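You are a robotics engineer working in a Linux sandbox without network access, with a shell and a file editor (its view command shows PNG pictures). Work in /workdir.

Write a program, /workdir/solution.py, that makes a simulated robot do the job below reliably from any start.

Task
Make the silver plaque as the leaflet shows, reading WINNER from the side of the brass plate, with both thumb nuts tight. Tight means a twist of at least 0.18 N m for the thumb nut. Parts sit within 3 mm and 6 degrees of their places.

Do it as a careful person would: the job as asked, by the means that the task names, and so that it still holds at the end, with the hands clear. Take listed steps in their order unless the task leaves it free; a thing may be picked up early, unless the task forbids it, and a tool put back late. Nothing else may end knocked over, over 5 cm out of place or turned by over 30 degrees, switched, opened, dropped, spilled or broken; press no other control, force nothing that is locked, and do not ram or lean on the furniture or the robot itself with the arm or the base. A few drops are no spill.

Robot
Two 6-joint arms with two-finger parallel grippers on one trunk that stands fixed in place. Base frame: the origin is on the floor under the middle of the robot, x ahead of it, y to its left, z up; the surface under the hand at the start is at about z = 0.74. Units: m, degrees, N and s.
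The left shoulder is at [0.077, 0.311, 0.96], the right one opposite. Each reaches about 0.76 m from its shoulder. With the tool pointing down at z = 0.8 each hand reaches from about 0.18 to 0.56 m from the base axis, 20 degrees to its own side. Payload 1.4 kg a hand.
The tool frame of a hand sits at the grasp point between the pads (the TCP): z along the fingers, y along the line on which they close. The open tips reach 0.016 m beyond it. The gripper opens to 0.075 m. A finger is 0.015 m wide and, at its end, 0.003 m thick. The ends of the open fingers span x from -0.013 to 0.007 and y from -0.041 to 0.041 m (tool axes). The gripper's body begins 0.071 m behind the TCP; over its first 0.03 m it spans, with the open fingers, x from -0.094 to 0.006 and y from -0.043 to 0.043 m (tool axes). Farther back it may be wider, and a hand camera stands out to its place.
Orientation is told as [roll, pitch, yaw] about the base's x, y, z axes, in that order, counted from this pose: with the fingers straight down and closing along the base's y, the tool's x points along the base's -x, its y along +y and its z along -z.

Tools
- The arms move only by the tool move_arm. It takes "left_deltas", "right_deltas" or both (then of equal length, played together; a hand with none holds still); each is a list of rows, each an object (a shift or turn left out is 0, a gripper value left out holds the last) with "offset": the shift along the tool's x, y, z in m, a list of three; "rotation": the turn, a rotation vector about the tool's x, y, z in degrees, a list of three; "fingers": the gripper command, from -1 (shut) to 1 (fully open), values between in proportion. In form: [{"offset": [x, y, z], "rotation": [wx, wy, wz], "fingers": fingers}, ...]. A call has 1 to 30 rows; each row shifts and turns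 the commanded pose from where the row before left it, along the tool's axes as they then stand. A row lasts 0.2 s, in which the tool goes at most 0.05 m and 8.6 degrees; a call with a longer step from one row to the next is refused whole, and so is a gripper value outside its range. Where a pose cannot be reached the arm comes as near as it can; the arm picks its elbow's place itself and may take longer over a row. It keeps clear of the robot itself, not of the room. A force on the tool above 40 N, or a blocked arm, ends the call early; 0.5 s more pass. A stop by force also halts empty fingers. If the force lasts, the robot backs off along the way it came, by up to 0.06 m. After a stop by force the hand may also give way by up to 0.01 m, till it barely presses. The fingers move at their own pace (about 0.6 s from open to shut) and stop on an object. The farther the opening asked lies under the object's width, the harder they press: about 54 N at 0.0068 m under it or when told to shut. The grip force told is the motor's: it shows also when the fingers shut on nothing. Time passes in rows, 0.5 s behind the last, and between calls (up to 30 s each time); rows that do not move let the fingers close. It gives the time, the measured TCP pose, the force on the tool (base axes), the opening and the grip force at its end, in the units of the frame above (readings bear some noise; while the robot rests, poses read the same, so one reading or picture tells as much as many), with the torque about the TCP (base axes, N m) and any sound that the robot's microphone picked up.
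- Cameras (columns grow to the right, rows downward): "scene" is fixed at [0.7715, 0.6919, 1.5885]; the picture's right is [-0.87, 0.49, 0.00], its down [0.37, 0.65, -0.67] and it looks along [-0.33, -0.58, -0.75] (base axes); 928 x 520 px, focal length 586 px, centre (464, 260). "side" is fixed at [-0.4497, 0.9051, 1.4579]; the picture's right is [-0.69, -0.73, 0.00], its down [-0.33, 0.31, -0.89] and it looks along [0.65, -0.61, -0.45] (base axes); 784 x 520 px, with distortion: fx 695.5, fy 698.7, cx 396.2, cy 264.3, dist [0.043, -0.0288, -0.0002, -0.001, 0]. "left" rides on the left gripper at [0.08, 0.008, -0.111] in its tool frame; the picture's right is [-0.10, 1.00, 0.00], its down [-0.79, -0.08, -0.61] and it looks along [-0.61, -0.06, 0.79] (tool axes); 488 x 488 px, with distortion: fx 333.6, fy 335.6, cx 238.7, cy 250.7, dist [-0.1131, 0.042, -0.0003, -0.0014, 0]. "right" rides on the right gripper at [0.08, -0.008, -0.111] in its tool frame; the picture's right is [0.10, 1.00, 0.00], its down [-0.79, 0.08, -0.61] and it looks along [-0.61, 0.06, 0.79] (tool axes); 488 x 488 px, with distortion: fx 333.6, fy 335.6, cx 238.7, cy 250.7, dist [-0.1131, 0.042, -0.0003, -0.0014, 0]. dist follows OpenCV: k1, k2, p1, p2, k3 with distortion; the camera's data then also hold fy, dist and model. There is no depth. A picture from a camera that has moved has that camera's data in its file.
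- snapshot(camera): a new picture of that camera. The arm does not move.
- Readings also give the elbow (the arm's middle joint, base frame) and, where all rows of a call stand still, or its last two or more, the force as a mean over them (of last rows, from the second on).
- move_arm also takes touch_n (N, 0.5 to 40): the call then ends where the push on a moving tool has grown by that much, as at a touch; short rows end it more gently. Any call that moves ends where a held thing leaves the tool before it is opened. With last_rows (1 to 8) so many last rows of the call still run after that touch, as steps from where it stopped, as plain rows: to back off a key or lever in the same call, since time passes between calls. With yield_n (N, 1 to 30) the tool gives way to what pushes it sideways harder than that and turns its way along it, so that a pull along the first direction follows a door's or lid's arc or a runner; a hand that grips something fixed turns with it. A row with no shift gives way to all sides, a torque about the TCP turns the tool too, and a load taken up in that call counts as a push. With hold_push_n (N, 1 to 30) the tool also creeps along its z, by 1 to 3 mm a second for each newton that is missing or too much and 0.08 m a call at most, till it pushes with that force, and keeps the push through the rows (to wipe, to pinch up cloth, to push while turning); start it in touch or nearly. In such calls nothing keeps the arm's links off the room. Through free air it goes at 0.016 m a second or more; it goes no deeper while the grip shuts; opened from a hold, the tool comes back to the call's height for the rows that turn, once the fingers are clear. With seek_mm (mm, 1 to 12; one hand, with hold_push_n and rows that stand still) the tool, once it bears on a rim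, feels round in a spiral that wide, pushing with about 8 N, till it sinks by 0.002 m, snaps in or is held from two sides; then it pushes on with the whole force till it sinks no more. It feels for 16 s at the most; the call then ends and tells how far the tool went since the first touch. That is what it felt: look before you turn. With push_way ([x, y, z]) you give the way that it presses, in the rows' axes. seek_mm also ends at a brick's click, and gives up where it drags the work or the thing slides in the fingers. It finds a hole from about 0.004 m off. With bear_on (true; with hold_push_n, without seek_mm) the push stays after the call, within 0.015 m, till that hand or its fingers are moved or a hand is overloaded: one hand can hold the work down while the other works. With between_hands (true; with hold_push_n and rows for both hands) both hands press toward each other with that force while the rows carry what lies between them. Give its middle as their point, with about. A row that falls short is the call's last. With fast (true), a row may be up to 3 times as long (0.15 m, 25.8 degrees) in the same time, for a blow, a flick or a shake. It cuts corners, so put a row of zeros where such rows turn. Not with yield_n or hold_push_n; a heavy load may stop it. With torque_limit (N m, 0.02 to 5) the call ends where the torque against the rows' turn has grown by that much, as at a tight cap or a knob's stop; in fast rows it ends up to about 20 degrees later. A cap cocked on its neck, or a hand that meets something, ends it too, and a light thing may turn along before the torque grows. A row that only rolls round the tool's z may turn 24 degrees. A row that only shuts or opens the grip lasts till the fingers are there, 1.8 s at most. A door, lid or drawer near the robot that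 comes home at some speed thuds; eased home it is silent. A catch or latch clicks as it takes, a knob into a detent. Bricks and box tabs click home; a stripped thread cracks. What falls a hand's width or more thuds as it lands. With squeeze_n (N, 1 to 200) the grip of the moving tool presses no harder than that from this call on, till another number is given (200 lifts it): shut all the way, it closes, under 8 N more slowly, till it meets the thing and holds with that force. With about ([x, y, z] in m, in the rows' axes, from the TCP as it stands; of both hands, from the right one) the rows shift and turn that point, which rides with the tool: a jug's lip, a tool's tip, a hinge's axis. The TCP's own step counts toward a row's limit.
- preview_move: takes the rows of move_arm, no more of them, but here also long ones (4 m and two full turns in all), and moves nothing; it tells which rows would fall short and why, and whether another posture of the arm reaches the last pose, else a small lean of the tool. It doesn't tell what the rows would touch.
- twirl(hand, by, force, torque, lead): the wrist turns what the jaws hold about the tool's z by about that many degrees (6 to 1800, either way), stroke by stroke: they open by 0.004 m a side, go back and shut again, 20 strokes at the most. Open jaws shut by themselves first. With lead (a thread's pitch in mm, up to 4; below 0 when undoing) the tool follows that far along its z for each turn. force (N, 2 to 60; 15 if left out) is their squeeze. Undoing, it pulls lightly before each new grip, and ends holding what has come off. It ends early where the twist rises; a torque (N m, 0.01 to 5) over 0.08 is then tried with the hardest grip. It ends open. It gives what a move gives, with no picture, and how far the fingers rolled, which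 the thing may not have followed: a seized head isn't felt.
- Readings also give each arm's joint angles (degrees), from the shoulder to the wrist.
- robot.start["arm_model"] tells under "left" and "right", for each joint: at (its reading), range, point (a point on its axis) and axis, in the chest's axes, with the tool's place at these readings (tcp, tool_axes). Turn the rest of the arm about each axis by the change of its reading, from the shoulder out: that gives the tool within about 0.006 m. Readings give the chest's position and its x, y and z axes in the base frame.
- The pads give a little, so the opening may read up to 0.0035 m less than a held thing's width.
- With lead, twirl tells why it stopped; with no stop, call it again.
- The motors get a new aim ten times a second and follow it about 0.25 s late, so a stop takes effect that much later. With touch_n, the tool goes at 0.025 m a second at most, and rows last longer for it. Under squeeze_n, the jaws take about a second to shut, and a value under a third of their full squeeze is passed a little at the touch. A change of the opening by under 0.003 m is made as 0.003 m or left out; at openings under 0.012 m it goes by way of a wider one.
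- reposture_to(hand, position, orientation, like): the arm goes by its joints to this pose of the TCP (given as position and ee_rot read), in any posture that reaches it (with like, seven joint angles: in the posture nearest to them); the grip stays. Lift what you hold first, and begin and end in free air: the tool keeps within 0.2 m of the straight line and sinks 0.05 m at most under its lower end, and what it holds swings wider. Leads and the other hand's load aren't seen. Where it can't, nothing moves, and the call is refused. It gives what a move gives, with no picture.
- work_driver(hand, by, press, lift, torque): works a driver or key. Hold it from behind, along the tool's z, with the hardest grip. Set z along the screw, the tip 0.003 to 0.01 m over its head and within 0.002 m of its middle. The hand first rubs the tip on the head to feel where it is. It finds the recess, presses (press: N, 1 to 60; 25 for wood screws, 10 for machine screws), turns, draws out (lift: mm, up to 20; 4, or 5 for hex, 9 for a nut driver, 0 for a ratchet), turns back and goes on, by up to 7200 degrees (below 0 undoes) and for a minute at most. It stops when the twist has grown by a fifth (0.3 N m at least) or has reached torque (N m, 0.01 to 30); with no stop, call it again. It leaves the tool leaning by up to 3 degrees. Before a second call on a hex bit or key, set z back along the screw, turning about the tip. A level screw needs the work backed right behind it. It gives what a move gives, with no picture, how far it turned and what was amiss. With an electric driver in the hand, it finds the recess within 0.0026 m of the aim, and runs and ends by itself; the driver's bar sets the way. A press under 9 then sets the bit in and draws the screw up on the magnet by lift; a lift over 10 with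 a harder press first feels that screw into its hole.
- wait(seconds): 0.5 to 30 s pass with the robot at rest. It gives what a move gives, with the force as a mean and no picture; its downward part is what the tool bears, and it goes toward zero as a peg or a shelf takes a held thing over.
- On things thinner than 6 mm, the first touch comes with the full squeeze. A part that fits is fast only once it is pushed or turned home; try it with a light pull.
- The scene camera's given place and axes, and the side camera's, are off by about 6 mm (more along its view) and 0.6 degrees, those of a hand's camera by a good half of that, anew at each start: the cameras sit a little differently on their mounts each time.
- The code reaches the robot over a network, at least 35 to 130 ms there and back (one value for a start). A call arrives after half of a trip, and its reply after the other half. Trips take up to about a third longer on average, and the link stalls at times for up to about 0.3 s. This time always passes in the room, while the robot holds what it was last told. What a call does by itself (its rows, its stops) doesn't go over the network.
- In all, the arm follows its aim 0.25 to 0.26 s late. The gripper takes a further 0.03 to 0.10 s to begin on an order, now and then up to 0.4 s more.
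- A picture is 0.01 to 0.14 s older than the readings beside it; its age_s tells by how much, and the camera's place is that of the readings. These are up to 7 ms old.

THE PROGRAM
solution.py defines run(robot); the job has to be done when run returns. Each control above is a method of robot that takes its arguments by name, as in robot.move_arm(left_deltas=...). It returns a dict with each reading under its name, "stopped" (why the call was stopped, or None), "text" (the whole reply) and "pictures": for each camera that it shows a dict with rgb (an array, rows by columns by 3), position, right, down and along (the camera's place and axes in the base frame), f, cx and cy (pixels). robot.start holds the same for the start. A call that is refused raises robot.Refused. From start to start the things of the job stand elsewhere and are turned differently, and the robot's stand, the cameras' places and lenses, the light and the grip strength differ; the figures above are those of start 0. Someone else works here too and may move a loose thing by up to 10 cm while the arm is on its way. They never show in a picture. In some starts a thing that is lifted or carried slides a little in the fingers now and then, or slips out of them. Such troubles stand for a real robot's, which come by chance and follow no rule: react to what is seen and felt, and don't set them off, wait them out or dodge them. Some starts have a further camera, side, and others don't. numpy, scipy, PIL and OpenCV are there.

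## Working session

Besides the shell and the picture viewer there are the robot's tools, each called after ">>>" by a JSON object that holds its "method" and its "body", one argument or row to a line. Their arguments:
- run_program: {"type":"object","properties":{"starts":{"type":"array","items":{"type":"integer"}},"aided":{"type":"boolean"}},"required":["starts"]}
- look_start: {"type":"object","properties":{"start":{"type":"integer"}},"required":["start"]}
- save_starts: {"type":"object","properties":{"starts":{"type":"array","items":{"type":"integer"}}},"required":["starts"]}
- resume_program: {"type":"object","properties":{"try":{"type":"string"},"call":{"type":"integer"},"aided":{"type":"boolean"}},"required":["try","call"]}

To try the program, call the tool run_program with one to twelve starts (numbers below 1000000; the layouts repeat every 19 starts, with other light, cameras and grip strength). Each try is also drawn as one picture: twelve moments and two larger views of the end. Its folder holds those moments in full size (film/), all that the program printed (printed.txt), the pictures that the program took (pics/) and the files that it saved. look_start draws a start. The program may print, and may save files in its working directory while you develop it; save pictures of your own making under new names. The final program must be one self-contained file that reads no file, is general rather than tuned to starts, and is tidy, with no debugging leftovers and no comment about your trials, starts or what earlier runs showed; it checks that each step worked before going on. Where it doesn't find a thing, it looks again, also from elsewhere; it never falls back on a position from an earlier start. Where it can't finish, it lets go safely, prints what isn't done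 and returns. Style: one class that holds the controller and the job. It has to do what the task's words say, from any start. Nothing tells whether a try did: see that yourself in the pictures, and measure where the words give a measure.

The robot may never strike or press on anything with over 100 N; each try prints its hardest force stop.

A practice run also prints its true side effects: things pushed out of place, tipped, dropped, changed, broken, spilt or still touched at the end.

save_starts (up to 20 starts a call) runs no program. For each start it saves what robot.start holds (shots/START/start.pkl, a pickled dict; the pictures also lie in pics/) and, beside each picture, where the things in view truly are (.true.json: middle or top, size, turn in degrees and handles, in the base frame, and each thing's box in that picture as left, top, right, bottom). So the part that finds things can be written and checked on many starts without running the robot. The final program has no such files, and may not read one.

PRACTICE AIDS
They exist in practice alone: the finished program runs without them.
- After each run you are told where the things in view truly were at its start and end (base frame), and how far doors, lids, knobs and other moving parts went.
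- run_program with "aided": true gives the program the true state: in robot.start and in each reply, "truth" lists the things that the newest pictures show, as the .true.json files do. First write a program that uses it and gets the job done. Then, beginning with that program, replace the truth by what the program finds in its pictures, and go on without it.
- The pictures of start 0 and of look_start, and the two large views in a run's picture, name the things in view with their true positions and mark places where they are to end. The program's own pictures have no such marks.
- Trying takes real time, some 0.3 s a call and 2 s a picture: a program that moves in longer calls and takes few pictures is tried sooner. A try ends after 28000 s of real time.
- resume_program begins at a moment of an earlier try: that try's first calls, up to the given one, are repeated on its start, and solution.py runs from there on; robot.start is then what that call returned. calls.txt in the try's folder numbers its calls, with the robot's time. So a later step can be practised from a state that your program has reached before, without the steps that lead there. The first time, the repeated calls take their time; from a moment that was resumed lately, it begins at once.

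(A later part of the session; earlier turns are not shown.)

```bash
cd /workdir; cat src/b_shapes.py; sed -n 148,162p src/h_job.py; cat tmp/devsol.py; cat dev/h.py
```

```text
STROKES = {
    'W': [[(-9, 10), (-4.5, -10), (0, 4), (4.5, -10), (9, 10)]],
    'I': [[(0, -10), (0, 10)], [(-4, 10), (4, 10)], [(-4, -10), (4, -10)]],
    'N': [[(-7, -10), (-7, 10), (7, -10), (7, 10)]],
    'E': [[(7, 10), (-6, 10), (-6, -10), (7, -10)], [(-6, 0), (4, 0)]],
    'R': [[(-6.5, -10), (-6.5, 10), (3, 10), (6.5, 7.5), (6.5, 2.5), (3, 0), (-6.5, 0)], [(0.5, 0), (7, -10)]],
    'T': [[(-8, 10), (8, 10)], [(0, 10), (0, -10)]],
    'L': [[(-6, 10), (-6, -10), (7, -10)]],
    'star': [],
    'blank': [],
}
TILE_GRID = np.array(list(product(np.linspace(-11, 11, 19), np.linspace(-13, 13, 23), [20]))) * MM
# Height, rear edge, front edge and thickness of a finger, from its tip to its root.
FINGER = np.array([(16, -7.5, 3, 2.5), (7, -14, 7, 4.2), (-12, -25, 8.5, 7.5), (-51, -49, 11.5, 24),
                   (-71, -55, 12, 24)])
TIP_CORNERS = np.array([(-7.5, 0, 16), (3, 0, 16)]) * MM
PALM = [(oblong(106, 112, -41), -111, -69), (oblong(84, 84, -44.5), -200, -111), (oblong(23, 44, 79.5), -135, -112)]


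def grip_pose(yaw, tilt):
    """The tool's pose with the middle of its pads at the origin; at zero it points down and closes along y."""
    return turn('z', yaw) @ turn('y', -tilt) @ DOWN @ shift(3, 0, -11)


def low_grip(x, height, yaw, tilt):
    """A grip whose lowest fingertip corner is at that height."""
    pose = grip_pose(yaw, tilt)
    return shift(x, 0, height) @ shift(z=-carry(pose, TIP_CORNERS)[:, 2].min() / MM) @ pose


def grasps(cases):
    """Gathers cases of the tool's pose, the width, a cost, and the further cost of fitting the part when held so."""
    return SimpleNamespace(**dict(zip(('poses', 'widths', 'costs', 'fitting'), map(np.array, zip(*cases)))))


def all_round(widths, height):
    """Grasps from every side of a small part, for its width at each yaw."""
    tilts = (*range(-140, 141, 10), -160, -135, -125, -55, -45, 45, 55, 125, 135, 160, 180)
    return [(shift(z=height) @ grip_pose(yaw, tilt), width, min(abs(tilt), 60) / 40, np.inf)
            for yaw, width in widths.items() for tilt in tilts]


def tile_grasps():
    """Grasps of a tile: high ones to fit it with, and some across its corners for when its faces are out of reach."""
    return grasps([
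        *all_round({0: 30, 90: 26, 180: 30, 270: 26}, 13),
        *((low_grip(0, 8.5 + abs(tilt) / 15, yaw, tilt), 30, 0.1 + abs(tilt) / 40, (tilt / 9) ** 2)
          for yaw in (0, 180) for tilt in range(-30, 31, 5)),
        *((shift(z=13.5) @ grip_pose(yaw + skew, tilt), 39.5, 6 + abs(skew) / 8, np.inf)
          for yaw in (41, 139, 221, 319) for skew in (-8, 0, 8) for tilt in (40, 45, 50, 52, 54, 55))])


def nut_grasps():
    """Grasps from every side of a nut; from its side, it is held more safely the deeper it sits between the pads."""
    cases = []
    for pose, width, cost, _ in all_round(dict.fromkeys(range(0, 360, 30), 27), NUT_GRIP):
        sideways = abs(pose[2, 2]) < 0.8
        cases.append((pose, width, cost + 3 * sideways, np.inf if cost else 0))
        cases += [(shift(z=3) @ pose @ shift(z=depth), width, cost + 2 - depth / 2, np.inf)
                  for depth in (2, 4) if sideways]
    return grasps(cases)


def post_grasps(x, height, width):
    """Grasps of an upright round part of the base."""
    return grasps((low_grip(x, height, yaw, tilt), width, abs(tilt) / 60, 0)
                  for yaw in range(0, 360, 10) for tilt in range(-50, 51, 5))


def cheapest_way(costs, ends):
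    """The (place, grasp) at each pick and each set-down on the way from place 0 to one of the ends, and its cost."""
    ahead = np.full(len(costs), np.inf, np.float32)
    ahead[ends] = 0
    onward = costs[ends].min(0)
    for _ in range(4):
        ahead[ends.stop:] = REGRASP + (costs[ends.stop:] + onward).min(1)
        onward = (costs + ahead[:, None]).min(0)
    way, place, total = [], 0, (costs[0] + onward).min()
    while np.isfinite(total) and not ends.start <= place < ends.stop:
        grasp = (costs[place] + onward).argmin()
        way += [(place, grasp), ((costs[:, grasp] + ahead).argmin(), grasp)]
        place = way[-1][0]
    return way, total


def tile_model(kind):
    """A blue tile with a raised sign, and the sign's pattern on TILE_GRID; 'blank' is one whose sign is unknown."""
    image = np.zeros((400, 400), np.uint8)
    for stroke in STROKES[kind]:
        cv2.polylines(image, [np.int32(np.round(np.array(stroke) * 10 + 200))], False, 1, 42)
    if kind == 'star':
        points = circle(1, sides=12)[:, ::-1] * np.tile([[12.4], [6]], (6, 1))
        cv2.fillPoly(image, [np.int32(np.round(points * 10 + 200))], 1)
    edges = [rim(oblong(26, 30), 16, BLUE, 2.5), rim(oblong(26, 30), 0, BLUE, 2.5, facing=-1), flanks(oblong(26, 30), 16)]
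    for contour in cv2.findContours(image, cv2.RETR_LIST, cv2.CHAIN_APPROX_NONE)[0]:
        outline = cv2.approxPolyDP(contour, 1.5, True)[::-1, 0] / 10 - 20
        edges.append(rim(outline, 20, INK, 2.5))
    pattern = lookup(cv2.GaussianBlur(np.float32(image), (0, 0), 7), TILE_GRID[:, :2] / MM * 10 + 200)
    return model(edges, [prism(oblong(26, 30), 0, 16), prism(oblong(21, 24), 16, 20)],
                 points=np.vstack([cloud(oblong(26, 30), 0, 16), cloud(oblong(16, 22), 20, 20)[::2]]),
                 middle=np.array([0, 0, 10 * MM]),
                 rests=[np.eye(4), *(turn(axis, tilt) for axis in 'xy' for tilt in (-90, 90))],
                 pattern=unit(pattern - pattern.mean()), squeeze=20, weight=0.1, grasps=tile_grasps())


def strip_grasps(end, width):
    """Grasps across a strip near one of its ends, with the hand well clear of the middle."""
    cases = [(low_grip(end * x, 1.7, yaw, tilt), width, ((x - 140) / 40) ** 2 + (tilt / 40) ** 2, 0)
             for x in range(90, 151, 10) for yaw in (0, 180) for tilt in range(-45, 46, 5)]
    return grasps(case for case in cases if (end * carry(case[0], PALM_POINTS)[:, 0] > 0.02).all())


def strip_model(length, width, colour, windows, weight):
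    edges = [rim(oblong(length, width, radius=5), STRIP, colour, 7)]
    edges += [rim(circle(4.35, x), STRIP, colour, hole=True) for x in (-STUD, STUD)]
    edges += [rim(oblong(27, 31, (k - 3.5) * PITCH), STRIP, colour, 7, hole=True) for k in range(windows)]
    return model(edges, [prism(oblong(length, width), 0, STRIP)], weight=weight,
                 handles={end: strip_grasps(end, width) for end in ENDS})


def base_model(*strips):
    """The base with these strips on it; the origin lies on the wood, midway between the studs."""
    level = STRIP * len(strips)
    edges = [rim(oblong(381.4, 91.6, y=-14), -4, WOOD, 7, radius=4)]
    foot = np.c_[oblong(381.4, 91.6, y=-14), np.full(4, -18)]
    edges += [edge(a, b, WOOD, 7, np.cross(unit(b - a), (0, 0, 1)), (0, 0, -1), 3.5)
              for a, b in zip(foot, np.roll(foot, -1, 0))]
    edges += [barrel(x, 3.8, level + 2, 24, BRASS) for x in (-STUD, STUD)]
    solids = [prism(oblong(390, 100, y=-14), -22, 0)] + [prism(circle(4, x, 8), 0, 28) for x in (-STUD, STUD)]
    for k, strip in enumerate(strips):
        edges.append(strip.edges + np.eye(14)[2] * k * STRIP * MM)
        solids.append(strip.solids[0] @ shift(z=-k * STRIP))
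    return model(edges, solids, weight=8,
                 handles={end: post_grasps(end * STUD, max(3, level + 1.5), 8) for end in ENDS})


def nut_model():
    edges = [rim(circle(13.7, sides=24), 22, ANY), rim(circle(4.2), 22, ANY, hole=True),
             rim(circle(13.7, sides=24), 10, ANY, facing=-1), rim(circle(9), 0, ANY, facing=-1),
             rim(circle(4.2), 0, ANY, hole=True, facing=-1),
             rim(circle(13.7, sides=24), 10, ANY), rim(circle(9), 0, ANY),
             rim(circle(13.7, sides=24), 22, ANY, facing=-1),
             barrel(0, 13.7, 11, 21, ANY), barrel(0, 9, 1, 9, ANY)]
    return model(edges, [prism(circle(12.8, sides=8), 10, 22), prism(circle(8.4, sides=8), 0, 10)],
                 points=np.vstack([cloud(circle(13.6, sides=12), 10, 22), cloud(circle(9, sides=12), 0, 10)]),
                 middle=np.array([0, 0, 14 * MM]), rests=[turn('y', tilt) for tilt in (0, 90, 180)],
                 squeeze=30, weight=0.4, grasps=nut_grasps())


def finger_points(side, heights, count=2):
    sections = [[np.interp(-z, -FINGER[:, 0], column) for column in FINGER.T] for z in heights]
    return np.array([(x, side * y, z) for z, rear, front, thick in sections
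                     for x in np.linspace(rear, front, count) for y in (0, thick)])


def jaws_model():
    """The outlines of the open fingers as the hand's own camera sees them."""
    edges = []
    for side in (-1, 1):
        line = [(-39, 0, -35), (-25, 0, -12), (-14, 0, 7), (-7.5, 0, 16), (3, 0, 16),
                (3, 1.9, 16), (3.3, 3, 14.5), (6, 4.2, 7), (6, 7.5, -12), (6, 17, -35)]
        line = (np.array(line) + [0, OPEN / 2, 0]) * [1, side, 1]
        edges += [edge(a, b, ANY, 2) for a, b in zip(line, line[1:])]
    return model(edges)


FINGER_POINTS = finger_points(1, (16, 11, 6, 0, -8, -18, -32, -51), 5) * MM
PALM_POINTS = np.vstack([cloud(*part, 4) for part in PALM])
HAND_CORNERS = np.vstack([cloud(oblong(10.5, 32, -2.25), 16, 16)[::2], cloud(*PALM[0], 2)[1::2], cloud(*PALM[2])[1::2]])
TILE_TURNS = np.array(
    [turn('z', yaw) for yaw in range(0, 360, 8)]
    + [turn('z', way) @ turn('x', 24) @ turn('z', yaw) for way in range(0, 360, 45) for yaw in range(0, 360, 10)]
    + [turn('z', way) @ turn('x', 90) @ turn('z', yaw) for way in range(0, 360, 12) for yaw in range(0, 360, 90)])
FLIPS = np.array([np.eye(4), turn('z', 180), shift(z=16) @ turn('x', 180), shift(z=16) @ turn('y', 180)])
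NUT_TURNS = np.array([np.eye(4), turn('y', 180)]
                     + [turn('z', way) @ turn('y', tilt) for tilt in (20, 45, 65, 90, 115, 140, 160)
                        for way in range(0, 360, 24 if 30 < tilt < 150 else 45)])
NUT_HANDLES = {end: post_grasps(end * STUD, 25, 27) for end in ENDS}
SPIRAL = [shift(radius * np.cos(k * np.pi / 3), radius * np.sin(k * np.pi / 3), 4 - k / 5)
          for k, radius in enumerate(np.interp(range(21), (0, 6, 15, 20), (1.5, 4, 4, 0)))]
# A dipped tile's way into the window's corner: inset, height, lean and press, row by row.
SLIDE = np.vstack([np.linspace((2, -4, 7, 0.5), (-4.5, -4, 7, 0.9), 6),
                   np.linspace((-4, -4, 6, 1), (-3, -6, 0, 1.5), 5),
                   np.linspace((-2, -7, 0, 1.5), (0, -8, 0, 1.5), 3)])
SLACK = spread(0.5, 0.12)
# How far outside its true place an edge shows, and how unsure it is, in pixels and by colour.
EDGE_BLOOM = np.array([0.2, 0.27, 0, 0.2, 0, 0, 0])
EDGE_NOISE = np.array([0.3, 0.3, 0.3, 0.3, 0.5, 0.8, 0.3])
MODELS = {kind: tile_model(kind) for kind in STROKES}
MODELS.update(
    nut=nut_model(), jaws=jaws_model(), camera=model(),
    backing=strip_model(376, 58, RED, 0, 0.5), window=strip_model(368, 50, SILVER, 8, 0.3),
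    rest=model(solids=[prism(bar, 0, 12) for bar in (oblong(12, 150, -147), oblong(12, 150, 147), oblong(294, 12))]),
    mat=model(solids=[prism(oblong(720, 560, y=175), -9, 0), prism(oblong(1800, 800, y=280), -40, -9)]),
    leaflet=model(solids=[solid([(x, y, z) for x in (-212, 212) for y, z in ((252, 0), (445, 268), (460, 0))])]),
    palm=model(solids=[prism(*part) for part in PALM[:2]]), guard=model(solids=[prism(oblong(230, 130), -290, -65)]))
MODELS.update({f'base {count}': base_model(*[MODELS[name] for name in STRIPS[:count]]) for count in range(3)})
MODELS.update({f'finger {side}': model(solids=[solid(finger_points(side, FINGER[k:k + 2, 0])) for k in range(4)])
               for side in (-1, 1)})

        """One try at putting a strip over the studs; once there, it counts as a part of the base."""
        count = STRIPS.index(name)
        base = self.things['base']
        goal = base.local @ shift(z=count * STRIP)

        def seated():
            return (np.abs(self.holes(name) - [0, 0, count * STRIP]) < [7, 7, 6]).all()

        if not seated():
            if not self.take_up(name, goal, self.things[name].model.handles):
                self.relocate(name)
                return False
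            if not (self.ferry(name, goal, base.local[2, 3] / MM + 38) and self.thread(name, count * STRIP)):
                self.turn_back(name)
            seen = self.set_down(name)
import sys; sys.path.insert(0,'/workdir/dev')
from h import *
def run(robot):
    m=Dev(robot,3600)
    m.make()
    m.finish()
"""dev harness: logging, watchdog, checkpoints"""
import re,sys,os,pickle,time,faulthandler,traceback
sys.path.insert(0,'/workdir/dev')
from core import *
np.set_printoptions(precision=1,suppress=True,linewidth=190)
class Spy:
    def __init__(s,robot): s.r=robot; s.start=robot.start; s.Refused=robot.Refused; s.n=0; s.log=[]; s.truth={}; s.m=None
    def __getattr__(s,name):
        def f(**kw):
            s.n+=1;r=getattr(s.r,name)(**kw)
            for t in r.get('truth') or []: s.truth[t['name']+str(np.round(t.get('centre',[0]),1))]=t
            s.last_truth=r.get('truth')
            s.log.append(dict(n=s.n,kind=name,kw=kw,r={k:v for k,v in r.items() if k not in('pictures',)},aim={h:a.aim.copy() for h,a in s.m.arms.items()}))
            if r.get('stopped'): ('torque grew' in r['stopped'] or print(s.n,name,'STOPPED',r['stopped'][:90]),s.m.say('STOPPED',r['stopped']))
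            for l in r['text'].split('\n'):
                if re.search('sound|heard|crack|thud|click',l): s.m.say('SOUND',l);print(s.n,'SOUND',l[:90])
            return r
        return f
class Dev(PlaqueMaker):
    def __init__(s,robot,limit=1500,resume=None):
        faulthandler.dump_traceback_later(limit,exit=True,file=open('watchdog.txt','w'))
        s.t0=time.time();spy=Spy(robot);spy.m=s;os.makedirs('dbg',exist_ok=True)
        if resume:
            d=pickle.load(open(resume,'rb'));spy.n=d.pop('calls');s.__dict__.update(d);s.robot=spy;s.t0=time.time()
            for t in s.things.values(): t.model=MODELS[t.kind]
            for n,t in s.things.items():
                if len(t.model.edges) and t.kind!='jaws' and t.parent!='base': s.loosen(n,spread([1.5,1.5,.2],[.1,.05,.3]))
            for a in s.arms.values(): a.__dict__.setdefault('weight',0);a.__dict__.setdefault('centre',np.zeros(3))
        else: super().__init__(spy)
    def say(s,*a):
        with open('say.txt','a') as f: print(f'[{s.robot.n} t={s.state["time"]:.0f} r={time.time()-s.t0:.0f}]',*a,file=f)
        if str(a[0]).split()[0] in('RECOVER','TURN','END','LEFT','relocate'): print(f'[{s.robot.n} t={s.state["time"]:.0f} r={time.time()-s.t0:.0f}]',*a,flush=True)
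    def dump(s):
        d={k:v for k,v in s.__dict__.items() if k not in('robot','last','marks','things')};d['calls']=s.robot.n
        d['things']={n:SimpleNamespace(**{k:v for k,v in t.__dict__.items() if k!='model'}) for n,t in s.things.items()}
        return d
    def check(s,tag): pickle.dump(s.dump(),open(f'ck_{s.robot.n}.pkl','wb'));s.say('CHECKPOINT',tag)
    def snapshot(s,hand):
        v=super().snapshot(hand);v.n=s.robot.n
        d=s.dump();d['cov']=np.float64(d['cov']);d['view']=(hand,dict(rgb=v.rgb.astype(np.uint8),f=v.lens[0,0],fy=v.lens[1,1],cx=v.lens[0,2],cy=v.lens[1,2],dist=v.dist))
        d['state']={k:x for k,x in d['state'].items() if k!='pictures'}
        pickle.dump(d,open(f'dbg/{v.n:04d}.pkl','wb'))
        return v
    def track(s,view,name,doubt=None):
        ok=super().track(view,name,doubt)
        if hasattr(view,'n') and s.last is not None: view.__dict__.setdefault('marks',{})[name]=(ok,s.last)
        return ok
    def study(s,view,*a,**k):
        out=super().study(view,*a,**k);s.paint(view);return out
    def paint(s,view):
        im=view.rgb.astype(np.uint8)[...,::-1].copy()
        for n,(ok,r) in getattr(view,'marks',{}).items():
            for u,e,f in zip(r.targets,r.misses,r.found):
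                x,y=np.clip(np.round(u).astype(int),0,486);im[y:y+2,x:x+2]=(0,255,0) if f and abs(e)<1 and ok else (255,0,255)
            if 'jaws' not in n: cv2.putText(im,f'{n} {r.share:.2f}/{r.strain:.0f}',tuple(np.clip(np.round(r.targets.mean(0)).astype(int)+[-25,-14],10,440).tolist()),0,.38,(0,255,255) if ok else (0,0,255),1)
        cv2.imwrite(f'dbg/{view.n:04d}.jpg',im)
    def sweep(s,ways,*a,**k):
        ok=super().sweep(ways,*a,**k);targets={h:w[-1] for h,w in ways.items()}
        if getattr(s,'loud',0):
            for h,T in targets.items():
                W=s.where(h);g=gap(T,W);s.say('glide',h[0],'err',(W[:3,3]-T[:3,3])/MM,g[3:]/DEG,'F',s.state[h+'_contact_force'],'w',round(s.arms[h].opening,1),s.state[h+'_finger_force'],'wt %.1f'%s.arms[h].weight)
        return ok
    def settle(s,T,tol):
        n=s.robot.n;e=super().settle(T,tol);open('settle.txt','a').write(f'{s.robot.n} {s.robot.n-n} {[gap(s.where(h),T[h])[:3]/MM for h in T]}\n');return e
    def finish(s):
        pickle.dump(s.robot.log,open('log.pkl','wb'));s.say('END')
    def report(s):
        for n,t in s.things.items():
            if hasattr(t.model,'middle'):
                T=s.where(n);print('  ',n,t.parent,s.middle(n)/MM,'yaw %.0f tilt %.0f'%(np.degrees(np.arctan2(T[1,0],T[0,0])),tilt_of(T)))

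def measure(m):
    """dev only: bring the plaque back onto the rest and measure the twist at which each nut comes loose"""
    if len(m.fitted('nut'))<2 or not m.move_to('base',shift(0,NEAR,34),50): return
    for end,hand in zip(ENDS,HANDS):
        name=m.occupant(end*STUD);poses=m.stroke(name,hand);pose=poses[16];arm=m.arms[hand]
        m.park(HANDS[hand=='left']);m.anchor(hand,arm.aim)
        m.travel({hand:shift(z=HOVER)@m.where(name)@pose},{hand:52});m.see_nut(name,hand)
        m.glide({hand:m.where(name)@pose});m.settle({hand:m.where(name)@pose},1.5)
        m.fingers({hand:0},squeeze_n=200);m.anchor(hand,arm.q)
        nut,hold=m.where(name),m.relative(name,hand)[0];out=[]
        for k in range(1,41):
            m.sweep({hand:[nut@turn('z',1.5*k)@hold]},press=1)
            out.append('%d/%.1f'%(-100*m.state[f'{hand}_torque'][2],arm.opening-25))
        m.say('MEASURE',hand,' '.join(out))
        m.let_go({hand:52})
```

```bash
cd /workdir; cat src/e_find.py; cat dev/sumy.sh; ls runs | tail -12
```

```text
    # --------------------------------------------------------- finding parts

    def loose(self, *kinds):
        """The tiles and nuts that lie about."""
        return [name for name, thing in self.things.items()
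                if thing.parent is None and thing.kind in (kinds or (*STROKES, 'nut'))]

    def middle(self, name):
        return carry(self.where(name), self.things[name].model.middle)[0]

    def relief(self, points, names):
        """The height of the highest of these things over each point."""
        heights = np.full(len(points), TABLE)
        for planes in self.planes(names):
            slope = planes[:, 2] + 1e-12
            crossing = -(points[:, :2] @ planes[:, :2].T + planes[:, 3]) / slope
            top, bottom = crossing[:, slope > 0].min(1), crossing[:, slope < 0].max(1)
            heights = np.where(top > bottom, np.maximum(heights, top), heights)
        return heights

    def likeness(self, view, poses):
        """How much tiles at these poses in the camera's frame look like each sign."""
        patches = lookup(view.layers[INK], self.project(view, carry(poses, TILE_GRID)))
        patches = unit(patches - patches.mean(-1, keepdims=True))
        return patches @ np.array([MODELS[kind].pattern for kind in STROKES]).T

    def lay(self, view, pixel, shape, turns, anchor):
        """Poses for a part that rests in each of these turns and shows its anchor point at the pixel."""
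        height, ground = TABLE + 0.009, [name for name in self.things if name in ('mat', 'rest', *BIG)]
        for _ in range(2):
            height = self.relief(self.back_project(view, pixel, height + 0.015), ground)[0]
        offsets = turns[:, :3, :3] @ anchor
        heights = height + offsets[:, 2] - carry(turns, shape.points)[..., 2].min(1)
        poses = turns.copy()
        poses[:, :3, 3] = self.back_project(view, np.tile(pixel, (len(turns), 1)), heights[:, None]) - offsets
        return poses

    @staticmethod
    def resting_doubt(pose, sideways, yaw):
        """A part that lies flat is sure in height and tilt; one that leans is not."""
        flat = abs(pose[2, 2]) > 0.9999
        return spread([sideways, sideways, 0.5 if flat else 4], [0.5 if flat else 7] * 2 + [yaw])

    def best_fit(self, view, guesses, sideways, yaw):
        """The best of some (kind, pose, bonus) guesses after fitting, as (score, kind, pose, doubt)."""
        camera, blockers = self.where(view.camera), self.blockers(view)
        best = (0, None, None, None)
        for kind, pose, bonus in guesses:
            doubt = self.resting_doubt(pose, sideways, yaw)
            result = self.fit(view, MODELS[kind], inv(camera) @ pose, turned(doubt, pose), blockers)
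            if result is None or result.count < 25:
                continue
            score = result.share + bonus - 0.003 * result.strain
            if kind not in ('nut', 'blank'):
                score = (score + self.likeness(view, result.pose)[list(STROKES).index(kind)]) / 2
            if score > best[0]:
                best = score, kind, camera @ result.pose, self.resting_doubt(pose, 10, 10)
        return best

    def outline_poses(self, view, pixels, back):
        """The resting poses in which a tile's front or back best fills a patch, with a bonus for lying flat."""
        ways = circle(1) / np.linalg.norm(circle(1)[0])
        extent = (pixels @ ways.T).max(0) + 0.4
        centre = extent @ ways / 8
        face = cloud(oblong(26, 30), 0, 16)[1 - back::2]
        poses = self.lay(view, centre, MODELS['blank'], TILE_TURNS @ turn('x', 180 * back), face.mean(0))
        seen = inv(self.where(view.camera)) @ poses
        corners = self.project(view, carry(seen, face))
        misfit = np.abs((corners @ ways.T).max(1) - extent).mean(1) / (extent - ways @ centre).mean()
        bonus = np.where(np.abs(poses[:, 2, 2]) > 0.99, 0, -0.06)
        facing = (seen[:, :3, 2] * unit(seen[:, :3, 3])).sum(1) * (2 * back - 1) > 0.25
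        chosen = np.argsort(np.where(facing, misfit - bonus * (not back), np.inf))[:40]
        return poses[chosen], bonus[chosen]

    def identify_tile(self, view, pixels):
        """Matches the outline of a blue patch, then the sign on it; a patch without one is a tile's back."""
        hull = cv2.convexHull(pixels)
        if len(pixels) > 0.92 * (cv2.contourArea(hull) + cv2.arcLength(hull, True) / 4):
            poses, _ = self.outline_poses(view, pixels, True)
            return self.best_fit(view, [('blank', pose, -0.1) for pose in poses[:24:2]], 2, 6)
        poses, bonus = self.outline_poses(view, pixels, False)
        poses = poses[:, None] @ [shift(x, y) for x, y in product((-1.3, 0, 1.3), repeat=2)]
        likeness = self.likeness(view, inv(self.where(view.camera)) @ poses) + bonus[:, None, None]
        guesses = []
        for k, nudge, sign in zip(*np.unravel_index(np.argsort(-likeness, None)[:80], likeness.shape)):
            kind, pose = list(STROKES)[sign], poses[k, nudge]
            if likeness[k, nudge, sign] > max(0.4, likeness.max() - 0.2) and not any(
                    kind == other and bonus[k] == extra and abs(pose[:3, 0] @ known[:3, 0]) > 0.9
                    for other, known, extra in guesses):
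                guesses.append((kind, pose, bonus[k]))
        return self.best_fit(view, guesses[:6], 2, 6)

    def identify_nut(self, view, pixels):
        """Tries a nut standing on either end, then leaning and lying."""
        poses = self.lay(view, pixels.mean(0), MODELS['nut'], NUT_TURNS, np.array([0, 0, 14 * MM]))
        guesses = [('nut', pose, 0 if abs(pose[2, 2]) > 0.99 else -0.05) for pose in poses]
        best = self.best_fit(view, guesses[:2], 4, 8)
        return best if best[0] > 0.85 else max(best, self.best_fit(view, guesses[2:], 4, 8), key=lambda b: b[0])

    def patches(self, view, mask):
        """The pixels of those patches of a mask, whole or in pieces, that could be a small part in the open."""
        _, labels, stats, _ = cv2.connectedComponentsWithStats(np.uint8(mask))
        pieces = [cv2.findNonZero(np.uint8(labels == k))[:, 0] for k in np.argsort(-stats[:, 4])
                  if k and stats[k, 4] >= 5]
        camera = self.where(view.camera)
        screens = np.concatenate([self.blockers(view)[0], self.planes(['leaflet'], view.camera)])
        while pieces:
            pixels, others, pieces = pieces[0], pieces[1:], []
            point = self.back_project(view, pixels.mean(0), TABLE + 0.025)
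            scale = view.lens[0, 0] * MM / carry(inv(camera), point)[0, 2]
            for piece in others:
                if 2 * cv2.minEnclosingCircle(np.vstack([pixels, piece]))[1] < 44 * scale:
                    pixels = np.vstack([pixels, piece])
                else:
                    pieces.append(piece)
            x, y, _ = carry(inv(self.where('bench')), point)[0] / MM
            if scale > 0.6 and 18 < np.ptp(pixels, axis=0).max() / scale < 58 and len(pixels) > 30 * scale ** 2 \
                    and abs(x) < 540 and -150 < y < 460 and not self.hidden(carry(inv(camera), point), screens)[0]:
                yield pixels

    def discover(self, view, known):
        """Adds the tiles and nuts that the picture shows besides the known things."""
        r, g, b = np.moveaxis(cv2.GaussianBlur(view.rgb, (0, 0), 0.8), 2, 0)
        free = np.ones(r.shape, np.uint8)
        for name in known:
            self.blank_out(view, free, name)
        blue = (b - (r + g) / 2 > 0.36 * (b + 10)) & (b > 1.2 * g)
        brass = (g - b - 0.5 * np.abs(r - g) > 0.27 * (g + 10)) & (r > 0.7 * g)
        for mask, identify in ((blue, self.identify_tile), (brass, self.identify_nut)):
            for pixels in list(self.patches(view, mask & (free > 0)))[:8]:
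                score, kind, pose, doubt = identify(view, pixels)
                self.trial = score, kind, pose, pixels.mean(0)
                if score < 0.68:
                    continue
                middle = carry(pose, MODELS[kind].middle)[0]
                for name in self.loose():
                    if name not in known and np.linalg.norm(self.middle(name) - middle) < 0.022:
                        self.forget(name)
                self.found += 1
                name = f'{kind} {self.found}'
                self.add(name, kind, None, pose, doubt)
                if self.track(view, name):
                    self.blank_out(view, free, name)
                    known.append(name)
                else:
                    self.forget(name)

    def blank_out(self, view, mask, name):
        """Clears a mask where the thing shows blue or brass."""
        thing = self.things[name]
        patches = [thing.model.points] if hasattr(thing.model, 'middle') else []
        if name == 'base':
            patches = [cloud(oblong(124, 30, y=-47), 0, 1)] + [cloud(circle(6, x), 0, 30) for x in (-STUD, STUD)]
        for points in patches:
            points = carry(inv(self.where(view.camera)) @ self.where(name), points)
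            if points[:, 2].min() > 0.02:
                hull = cv2.convexHull(np.int32(self.project(view, points).round()))
                cv2.fillConvexPoly(mask, hull, 0)
                cv2.polylines(mask, [hull], True, 0, 3)

    def snapshot(self, hand):
        picture = self.robot.snapshot(camera=hand)['pictures'][hand]
        view = self.make_view(hand, picture)
        self.fade_slack(hand)
        return view

    def doubt(self, name):
        """How far a thing may have been nudged without notice, along its parent's axes."""
        if self.root(name):
            return spread(4, 7)
        if name in BIG:
            return spread([4, 4, 0.1], [0.05, 0.02, 1])
        if name in self.fitted('nut'):
            return spread([0.1, 0.1, 2], [0.5, 0.5, 0])
        if name in self.fitted(*STROKES):
            return spread([0.5, 0.5, 2], [2, 2, 0.5])
        return self.resting_doubt(self.where(name), 5, 12)

    def study(self, view, search=True):
        """Tracks all that the picture shows; tells for each thing in sight whether it is there."""
        if self.arms[view.hand].opening > OPEN - 0.6:
            self.track(view, f'{view.hand} jaws')
        small = [name for name, thing in self.things.items() if hasattr(thing.model, 'middle')]
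        camera = self.where(view.camera)[:3, 3]
        names = [name for name in BIG if name in self.things]
        names += [name for name in small if np.linalg.norm(self.middle(name) - camera) < 0.45]
        sights = {name: self.track(view, name) for name in names}
        missing = [name for name in names if sights[name] is False]
        if missing and not any(sights[name] for name in names if self.root(name) != view.hand):
            slots = self.arms[view.hand].slots
            self.cov[slots, slots][-6:, -6:] += np.diag(3 * SLACK) ** 2
            sights.update({name: self.track(view, name) for name in missing})
        for name in missing:
            if not sights[name] and (name in BIG or np.linalg.norm(self.middle(name) - camera) < 0.3):
                sights[name] = self.track(view, name, self.doubt(name))
        if search:
            gone = [name for name in self.loose() if sights.get(name) is False]
            self.discover(view, [name for name in ['base', *small] if name not in gone])
        return sights

    def look(self, hand, search=False):
        return self.study(self.snapshot(hand), search)

for d in /workdir/runs/$1*; do echo == $d; grep -v "land\|twist\|MEASURE\|CHECKP\|stroke.*True\|holes\|torque grew" $d/say.txt | sed 's/ t=[0-9]* r=[0-9]*//; s/np.float64//' | awk '/\] tile \[/{gsub(/[][]/," ");printf "(%s %s %s) ",$3,$4,$5;next}/tile in True/{print "in";next}{print}' | sed 's/  */ /g' | cut -c1-200; done
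025_start6
026_start112
026_start122
027_start122
028_start118
028_start124
028_start131
028_start141
029_start109
029_start117
029_start143
029_start160
```

```bash
cd /workdir; grep -n "stroke\|twist\|CHECKPOINT\|RECOVER\|nut \[" runs/029_start109/say.txt | sed -n 1,110p | cut -c1-170
```

```text
1:[17 t=34 r=32] CHECKPOINT finding the work
16:[66 t=127 r=123] CHECKPOINT finding the small parts
18:[84 t=152 r=151] CHECKPOINT moving the backing aside
20:[103 t=178 r=185] CHECKPOINT lifting the base onto the rest
26:[126 t=207 r=222] CHECKPOINT fitting the backing strip
32:[149 t=239 r=254] CHECKPOINT fitting the window strip
34:[167 t=266 r=290] CHECKPOINT bringing the base forward
38:[197 t=327 r=347] nut [-0.9  0.8 12.8]
40:[201 t=335 r=360] nut [ 3.1 -0.4 12.6]
42:[204 t=338 r=365] nut [ 0.1 -0.5  7.9]
43:[217 t=366 r=399] stroke 28 29 [-0.8  0.9 -0.4  0.2  3.  25.5] True nut [-167.    -0.    23.5] base [ -0.4 -27.    0.4]
44:[222 t=382 r=425] stroke 28 29 [-1.   1.2 -1.4  0.   3.1 26.9] True nut [-166.9   -0.1   22.8] base [ -0.2 -27.2   0.4]
45:[227 t=398 r=454] stroke 28 29 [-0.7  0.6 -1.1  0.   2.4 27.2] True nut [-166.8   -0.1   22.3] base [ -0.1 -27.4   0.4]
46:[232 t=414 r=490] stroke 28 29 [-0.7  0.6 -0.8  0.4  2.7 25.5] True nut [-166.8   -0.1   21.3] base [  0.2 -27.6   0.3]
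47:[237 t=429 r=517] stroke 28 29 [-0.8  0.5 -0.8 -0.1  2.4 26.9] True nut [-166.8   -0.2   20.7] base [  0.4 -27.6   0.3]
48:[242 t=445 r=542] stroke 28 29 [-0.7  0.6 -1.2 -0.3  2.2 26.9] True nut [-166.8   -0.2   20. ] base [  0.5 -27.4   0.4]
49:[247 t=458 r=569] stroke 28 29 [-0.8  0.2 -0.8 -0.2  2.9 25.5] True nut [-166.9   -0.2   19.2] base [  0.7 -27.5   0.4]
50:[252 t=475 r=599] stroke 28 29 [-0.6  0.6 -0.9 -0.7  3.  27.2] True nut [-166.9   -0.2   18.5] base [  0.6 -27.8   0.5]
51:[257 t=491 r=628] stroke 28 29 [-0.6  0.7 -0.7 -0.3  3.1 26.9] True nut [-166.9   -0.3   17.6] base [  0.7 -28.2   0.5]
52:[263 t=510 r=667] stroke 28 29 [-0.9  0.8  0.  -0.2  1.7 25.5] True nut [-166.9   -0.3   17. ] base [  0.8 -28.5   0.6]
54:[270 t=519 r=682] stroke 9 29 [ 0.1  0.2  0.9  1.3  1.8 27.2] True nut [-166.9   -0.3   16.7] base [  0.8 -28.8   0.7]
55:[273 t=522 r=686]    twist 0.03 wind 0.4 turned 3.2 [-6.6, 0.1, 2.2] 25.2 57.9
56:[274 t=523 r=688]    twist 0.16 wind 1.8 turned 4.6 [-2.7, -0.5, 2.7] 25.2 57.4
57:[275 t=524 r=690]    twist 0.23 wind 2.3 turned 5.6 [-1.6, 1.4, 2.7] 25.2 58.0
58:[276 t=525 r=692]    twist 0.28 wind 2.3 turned 7.2 [-3.0, -0.4, 2.6] 25.2 58.2
59:[277 t=526 r=694]    twist 0.41 wind 2.8 turned 8.1 [-3.9, -0.8, 2.8] 25.2 57.7
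60:[278 t=526 r=695]    twist 0.32 wind 2.6 turned 9.8 [-4.0, 0.2, -0.4] 25.2 58.6
61:[279 t=527 r=697]    twist 0.42 wind 2.9 turned 11.0 [-4.4, -0.5, 1.1] 25.2 57.6
62:[280 t=528 r=699]    twist 0.35 wind 2.9 turned 12.5 [-1.5, 0.6, 2.3] 25.2 57.8
63:[281 t=529 r=701]    twist 0.34 wind 3.0 turned 14.0 [-1.8, -0.9, -0.1] 25.2 57.7
64:[282 t=530 r=703]    twist 0.37 wind 3.1 turned 15.2 [-1.6, -0.6, 1.9] 25.2 58.0
65:[283 t=531 r=705]    twist 0.43 wind 3.7 turned 16.1 [-1.5, -0.6, 1.7] 25.2 58.0
66:[284 t=532 r=706]    twist 0.33 wind 2.8 turned 18.5 [-0.9, 0.0, 0.7] 25.2 57.4
67:[285 t=532 r=708]    twist 0.32 wind 3.2 turned 19.7 [2.7, -0.3, 1.1] 25.2 58.4
68:[286 t=533 r=710]    twist 0.48 wind 3.1 turned 21.2 [-4.4, -1.0, 2.0] 25.2 57.4
69:[289 t=537 r=715] CHECKPOINT tightening the left nut
72:[304 t=562 r=737] nut [-1.4  1.4  2.1]
74:[318 t=594 r=761] RECOVER confirm nut 11
75:[322 t=602 r=772] RECOVER nut 11 None None
77:[330 t=630 r=803] RECOVER nut 18 None None
82:[375 t=724 r=908] nut [ 0.5 -1.2 13.2]
84:[379 t=732 r=924] nut [-2.4 -1.6 13.2]
86:[383 t=740 r=940] nut [-0.2  1.2  8.3]
87:[395 t=762 r=966] stroke 28 29 [ 0.7  0.4 -0.1 -0.8  4.4 27.2] True nut [168.4   0.5  23. ] base [  1.8 -48.9  -7.3]
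88:[400 t=775 r=983] stroke 28 29 [ 0.5  0.9 -0.1  0.6  2.8 27.2] True nut [168.4   0.5  22.4] base [  2.1 -48.8  -7.4]
89:[405 t=792 r=1006] stroke 28 29 [ 0.6  0.5 -0.6  1.   2.  25.5] True nut [168.4   0.5  21.8] base [  1.7 -48.9  -7.3]
90:[410 t=806 r=1027] stroke 28 29 [ 0.6  0.6 -0.5  0.4  1.8 26.9] True nut [168.4   0.5  20.8] base [  2.3 -48.6  -7.4]
91:[415 t=821 r=1050] stroke 28 29 [ 0.4  0.6 -0.9  0.6  1.3 26.9] True nut [168.4   0.5  20.2] base [  2.  -48.2  -7.4]
92:[420 t=836 r=1077] stroke 28 29 [ 0.3  0.9 -1.2  0.4  1.4 25.5] True nut [168.3   0.5  19.4] base [  2.3 -48.4  -7.4]
93:[425 t=852 r=1100] stroke 28 29 [ 0.3  0.8 -0.7  0.5  1.1 26.6] True nut [168.3   0.5  18.5] base [  2.7 -47.9  -7.6]
94:[430 t=868 r=1125] stroke 28 29 [ 0.5  0.4 -0.  -0.3  0.3 27.2] True nut [168.3   0.5  18. ] base [  2.7 -48.6  -7.4]
95:[435 t=884 r=1154] stroke 28 29 [ 0.8  0.5  0.2  0.8  1.  25.5] True nut [168.3   0.5  17.2] base [  2.8 -48.   -7.5]
96:[440 t=897 r=1173] stroke 28 29 [ 0.5  0.6 -0.5  0.4  0.7 26.9] True nut [168.3   0.5  16.4] base [  2.6 -47.9  -7.5]
98:[446 t=907 r=1187] stroke 10 29 [-0.1 -0.2 -5.2 -0.2 -0.5 25.2] True nut [168.2   0.5  16.3] base [  3.3 -47.7  -7.3]
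99:[449 t=910 r=1192]    twist 0.27 wind -1.6 turned 1.9 [-3.0, -3.6, 0.8] 26.6 57.7
100:[450 t=911 r=1194]    twist 0.30 wind -2.0 turned 2.9 [-2.1, -1.6, 0.9] 26.6 57.1
101:[451 t=912 r=1195]    twist 0.33 wind -2.4 turned 3.9 [-2.2, -0.1, 1.1] 26.6 57.7
102:[452 t=913 r=1197]    twist 0.33 wind -2.5 turned 5.4 [-2.6, -3.1, 0.9] 26.6 58.0
103:[453 t=914 r=1199]    twist 0.42 wind -2.5 turned 6.9 [-4.0, -3.1, 1.8] 26.6 57.4
104:[454 t=914 r=1200]    twist 0.43 wind -2.7 turned 8.1 [-2.8, -2.3, 0.7] 26.6 57.8
105:[455 t=915 r=1202]    twist 0.46 wind -2.9 turned 9.5 [-2.3, -2.5, 3.0] 26.6 58.2
106:[458 t=919 r=1206] CHECKPOINT tightening the right nut
111:[476 t=952 r=1242] CHECKPOINT fitting W in window 2
117:[510 t=1015 r=1302] CHECKPOINT fitting I in window 3
122:[528 t=1051 r=1343] CHECKPOINT fitting N in window 4
128:[559 t=1110 r=1401] CHECKPOINT fitting N in window 5
130:[570 t=1129 r=1412] RECOVER E 4 None None
132:[589 t=1155 r=1431] RECOVER E 20 None None
137:[609 t=1192 r=1465] CHECKPOINT fitting E in window 6
142:[630 t=1227 r=1497] CHECKPOINT fitting R in window 7
148:[667 t=1293 r=1552] CHECKPOINT fitting star in window 1
153:[688 t=1328 r=1585] CHECKPOINT fitting star in window 8
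155:[692 t=1334 r=1590] CHECKPOINT checking the tiles
157:[714 t=1369 r=1652] CHECKPOINT putting the plaque back in its place
159:[719 t=1381 r=1660] CHECKPOINT seeing all tiles in their windows
```

```bash
cd /workdir; grep -v "land" runs/029_start160/say.txt | sed -n 30,125p | cut -c1-150 | sed 's/ r=[0-9]*//'; cat tmp/t51.py | head -40
```

```text
[232 t=362] nut [-1.1 -0.9  8.3]
[244 t=383] stroke 28 29 [-0.9  0.5  2.5 -1.3  5.4 25.5] True nut [-167.2   -0.7   23.4] base [  2.5 -28.9  -0.4]
[249 t=397] stroke 28 29 [-0.5  0.6  1.7  0.4  0.5 27. ] True nut [-167.1   -0.7   22.8] base [  2.4 -29.2  -0.6]
[254 t=412] stroke 28 29 [-0.8 -0.1 -1.7 -0.2  2.  27. ] True nut [-167.1   -0.7   22.1] base [  2.8 -29.7  -0.5]
[259 t=428] stroke 28 29 [-0.5  0.6 -0.9  0.1  2.2 25.6] True nut [-167.1   -0.7   21.3] base [  2.9 -29.5  -0.4]
[264 t=443] stroke 28 29 [-0.6  0.8  0.   0.4  1.4 27.2] True nut [-167.1   -0.8   20.7] base [  2.5 -29.7  -0.5]
[269 t=458] stroke 28 29 [-0.5  0.9 -0.6  0.8  1.7 27.2] True nut [-167.1   -0.7   20. ] base [  2.7 -29.3  -0.5]
[274 t=473] stroke 28 29 [-0.6  0.7 -0.2  0.3  1.2 25.5] True nut [-167.1   -0.7   19.1] base [  2.8 -29.9  -0.7]
[279 t=489] stroke 28 29 [-0.6  0.4 -0.6  1.6  0.1 27. ] True nut [-167.2   -0.7   18.4] base [  3.  -29.9  -0.8]
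[287 t=506] stroke 28 29 [-0.9  0.  -0.2  0.6  0.  27. ] True nut [-167.2   -0.7   17.6] base [  3.1 -28.8  -0.6]
[292 t=521] stroke 28 29 [-1.1  0.6 -0.3  1.8  0.5 25.5] True nut [-167.2   -0.7   17. ] base [  3.3 -29.5  -1.2]
[294 t=523] STOPPED stopped in row 12 (left hand): the torque grew by the amount asked; the commanded pose is now the measured one
[298 t=531] stroke 10 29 [ 0.   0.1 -1.6  0.6  0.2 27. ] True nut [-167.2   -0.7   16.9] base [  3.4 -29.6  -1.2]
[301 t=534]    twist 0.19 wind 1.9 turned 1.5 [-2.1, 0.9, 2.1] 26.8 59.8
[302 t=535]    twist 0.24 wind 1.3 turned 3.5 [-0.1, -0.7, 1.9] 26.4 58.6
[303 t=535]    twist 0.14 wind 1.3 turned 5.1 [-2.2, -0.3, 0.9] 26.4 57.3
[304 t=536]    twist -0.02 wind 0.4 turned 9.0 [-1.0, -0.6, 0.9] 25.8 53.5
[305 t=537]    twist 0.05 wind 0.3 turned 12.0 [-6.4, 0.1, 0.8] 25.5 52.2
[306 t=538]    twist 0.19 wind 1.8 turned 13.6 [-5.9, 1.2, -0.3] 25.5 51.6
[307 t=538]    twist 0.24 wind 2.3 turned 14.6 [-4.1, 0.1, 0.8] 25.3 51.3
[308 t=539]    twist 0.37 wind 2.3 turned 16.1 [-4.0, 0.7, 1.5] 25.3 52.1
[309 t=540]    twist 0.36 wind 2.4 turned 17.2 [-3.2, -0.5, 0.6] 25.3 51.7
[310 t=541]    twist 0.39 wind 2.8 turned 18.5 [-3.5, 0.7, 1.5] 25.3 51.0
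[311 t=541]    twist 0.42 wind 3.0 turned 19.8 [-4.3, 1.3, 1.2] 25.3 50.7
[312 t=542]    twist 0.36 wind 2.7 turned 21.5 [-3.9, 0.3, 0.5] 25.3 50.8
[313 t=543]    twist 0.42 wind 2.9 turned 23.0 [-4.8, 1.5, 1.4] 25.3 51.5
[314 t=544]    twist 0.37 wind 3.1 turned 24.2 [-5.1, -0.2, -0.2] 25.3 51.3
[315 t=544]    twist 0.43 wind 2.9 turned 26.0 [-1.4, 0.5, 2.4] 25.3 51.3
[316 t=545]    twist 0.36 wind 2.8 turned 27.6 [-3.9, -1.5, 0.2] 25.3 51.1
[317 t=546]    twist 0.36 wind 2.6 turned 29.2 [5.1, -2.5, 0.4] 25.3 51.1
[318 t=547]    twist 0.44 wind 3.0 turned 30.4 [-5.3, 0.8, 0.7] 25.3 51.6
[319 t=547]    twist 0.36 wind 3.1 turned 31.8 [-6.6, -0.3, 0.4] 25.3 51.0
[320 t=548]    twist 0.43 wind 3.1 turned 33.3 [-0.9, -0.9, 0.4] 25.3 50.5
[321 t=549]    twist 0.45 wind 2.8 turned 35.0 [-7.3, 0.2, 0.8] 25.3 51.0
[324 t=552] CHECKPOINT tightening the left nut
[324 t=552] fetch nut 13 [ 483.3 -343.9  763.8] tilt 1 ('right', True, 0.1, np.float64(44.0))
[337 t=574] nut [2.2 0.1 3.1]
[351 t=606] relocate base 8 1
[357 t=627] relocate base 20 2
[357 t=627] RECOVER confirm nut 13
[361 t=630] RECOVER nut 13 None None
[371 t=642] fetch nut 15 [ 507.4 -209.5  758. ] tilt 179 ('right', False, 18.9, np.int64(39))
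[384 t=668] fetch nut 15 [ 454.  -330.3  757.7] tilt 179 ('right', False, 18.5, np.float64(44.0))
[398 t=696] fetch nut 15 [ 453.  -330.9  757.9] tilt 180 ('right', False, 18.4, np.float64(44.0))
[414 t=732] fetch nut 15 [ 454.1 -331.8  757.6] tilt 179 ('right', False, 14.6, np.float64(44.0))
[427 t=756] fetch nut 15 [ 478.  -347.2  762.3] tilt 89 ('right', False, 5.7, np.float64(44.0))
[441 t=783] fetch nut 15 [ 479.1 -329.8  763.2] tilt 0 ('right', True, 0.0, np.float64(44.0))
[453 t=805] nut [-1.5  1.9  3.7]
[466 t=825] stroke 28 29 [ 0.3  0.6  0.9 -3.3  3.9 25.6] False nut [168.   -0.   16.4] base [  3.2 -61.8 -14.6]
[476 t=840] SOUND heard: thud
[477 t=841] SOUND heard: thud
[479 t=844] stroke 28 29 [ 0.5  0.6 -0.4 -4.7  3.  28.7] False nut [168.   -0.   12.4] base [  3.8 -66.5 -15.8]
[492 t=871] relocate base 8 2
[492 t=871] RECOVER confirm nut 15
[496 t=875] RECOVER nut 15 None None
[506 t=889] fetch nut 17 [464.8 169.6 820.1] tilt 18 ('left', True, 1.2, np.float64(44.0))
[520 t=913] unseen in hand nut 17
[523 t=920] unseen in hand nut 17
[523 t=920] nut [ 57.7 -17.9  -9.3]
[527 t=931] unseen in hand nut 17
[527 t=931] nut [ 72.  -19.3 -34.2]
[531 t=944] nut [ 73.2 -16.9 -49.2]
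[535 t=956] nut [ 61.6 -19.9 -32.4]
[540 t=973] unseen in hand nut 17
[540 t=973] nut [ 74.6 -53.5 -30.9]
[544 t=988] unseen in hand nut 17
[544 t=988] nut [ 77.3 -52.5 -34. ]
[548 t=1003] unseen in hand nut 17
[548 t=1003] nut [ 78.5 -52.5 -29.2]
[552 t=1018] unseen in hand nut 17
[552 t=1018] nut [ 75.3 -51.1 -24.8]
[556 t=1033] unseen in hand nut 17
[556 t=1033] nut [ 73.5 -50.6 -24.3]
[560 t=1048] unseen in hand nut 17
[560 t=1048] nut [ 79.1 -52.9 -32.2]
[564 t=1063] unseen in hand nut 17
[564 t=1063] nut [ 81.  -52.8 -34.4]
[568 t=1079] unseen in hand nut 17
[568 t=1079] nut [ 79.8 -51.2 -31.8]
[572 t=1094] unseen in hand nut 17
[572 t=1094] nut [ 77.1 -51.6 -29.9]
[576 t=1109] unseen in hand nut 17
[576 t=1109] nut [ 77.2 -51.1 -28.4]
[580 t=1124] unseen in hand nut 17
[580 t=1124] nut [ 81.5 -52.7 -31.7]
[584 t=1139] unseen in hand nut 17
[584 t=1139] nut [ 81.9 -52.3 -33.3]
[585 t=1142] RECOVER nut 17 left 25.499999999999996
[590 t=1152] SOUND heard: thud, thud
[602 t=1175] search [475.8 -93.2 758.9]
[605 t=1185] search [ 471.  -273.2  758.9]
[607 t=1188] search [625.8 -97.3 758.9]
[609 t=1191] search [ 620.9 -277.2  758.9]
[611 t=1193] search [ 467.2 -413.1  758.9]
[613 t=1196] search [481.3 106.7 758.9]
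[616 t=1205] search [ 617.1 -417.2  758.9]
"""t51 core out : sights of tiles in all frames"""
import sys,importlib.util,os
spec=importlib.util.spec_from_file_location('core',sys.argv[1]);mod=importlib.util.module_from_spec(spec);sys.modules['core']=mod;spec.loader.exec_module(mod)
sys.path.insert(0,'dev')
from off import *
out={}
for run in ('021_start21','023_start102','023_start105','023_start107','027_start122'):
    for f in sorted(glob.glob(f'runs/{run}/dbg/*.pkl')):
        n=int(f[-8:-4])
        if n<18 or (run[:3]=='027' and 344<n<490): continue
        m,v=state(f)
        try: s=m.study(v,False)
        except Exception as e: print(f,e);continue
        for k,x in s.items():
            t=m.things[k]
            if t.kind in STROKES and x is not None:
                L=t.local;out[run,n,k]=(x,'held' if t.parent in HANDS else t.parent,L)
pickle.dump(out,open(sys.argv[2],'wb'))
```

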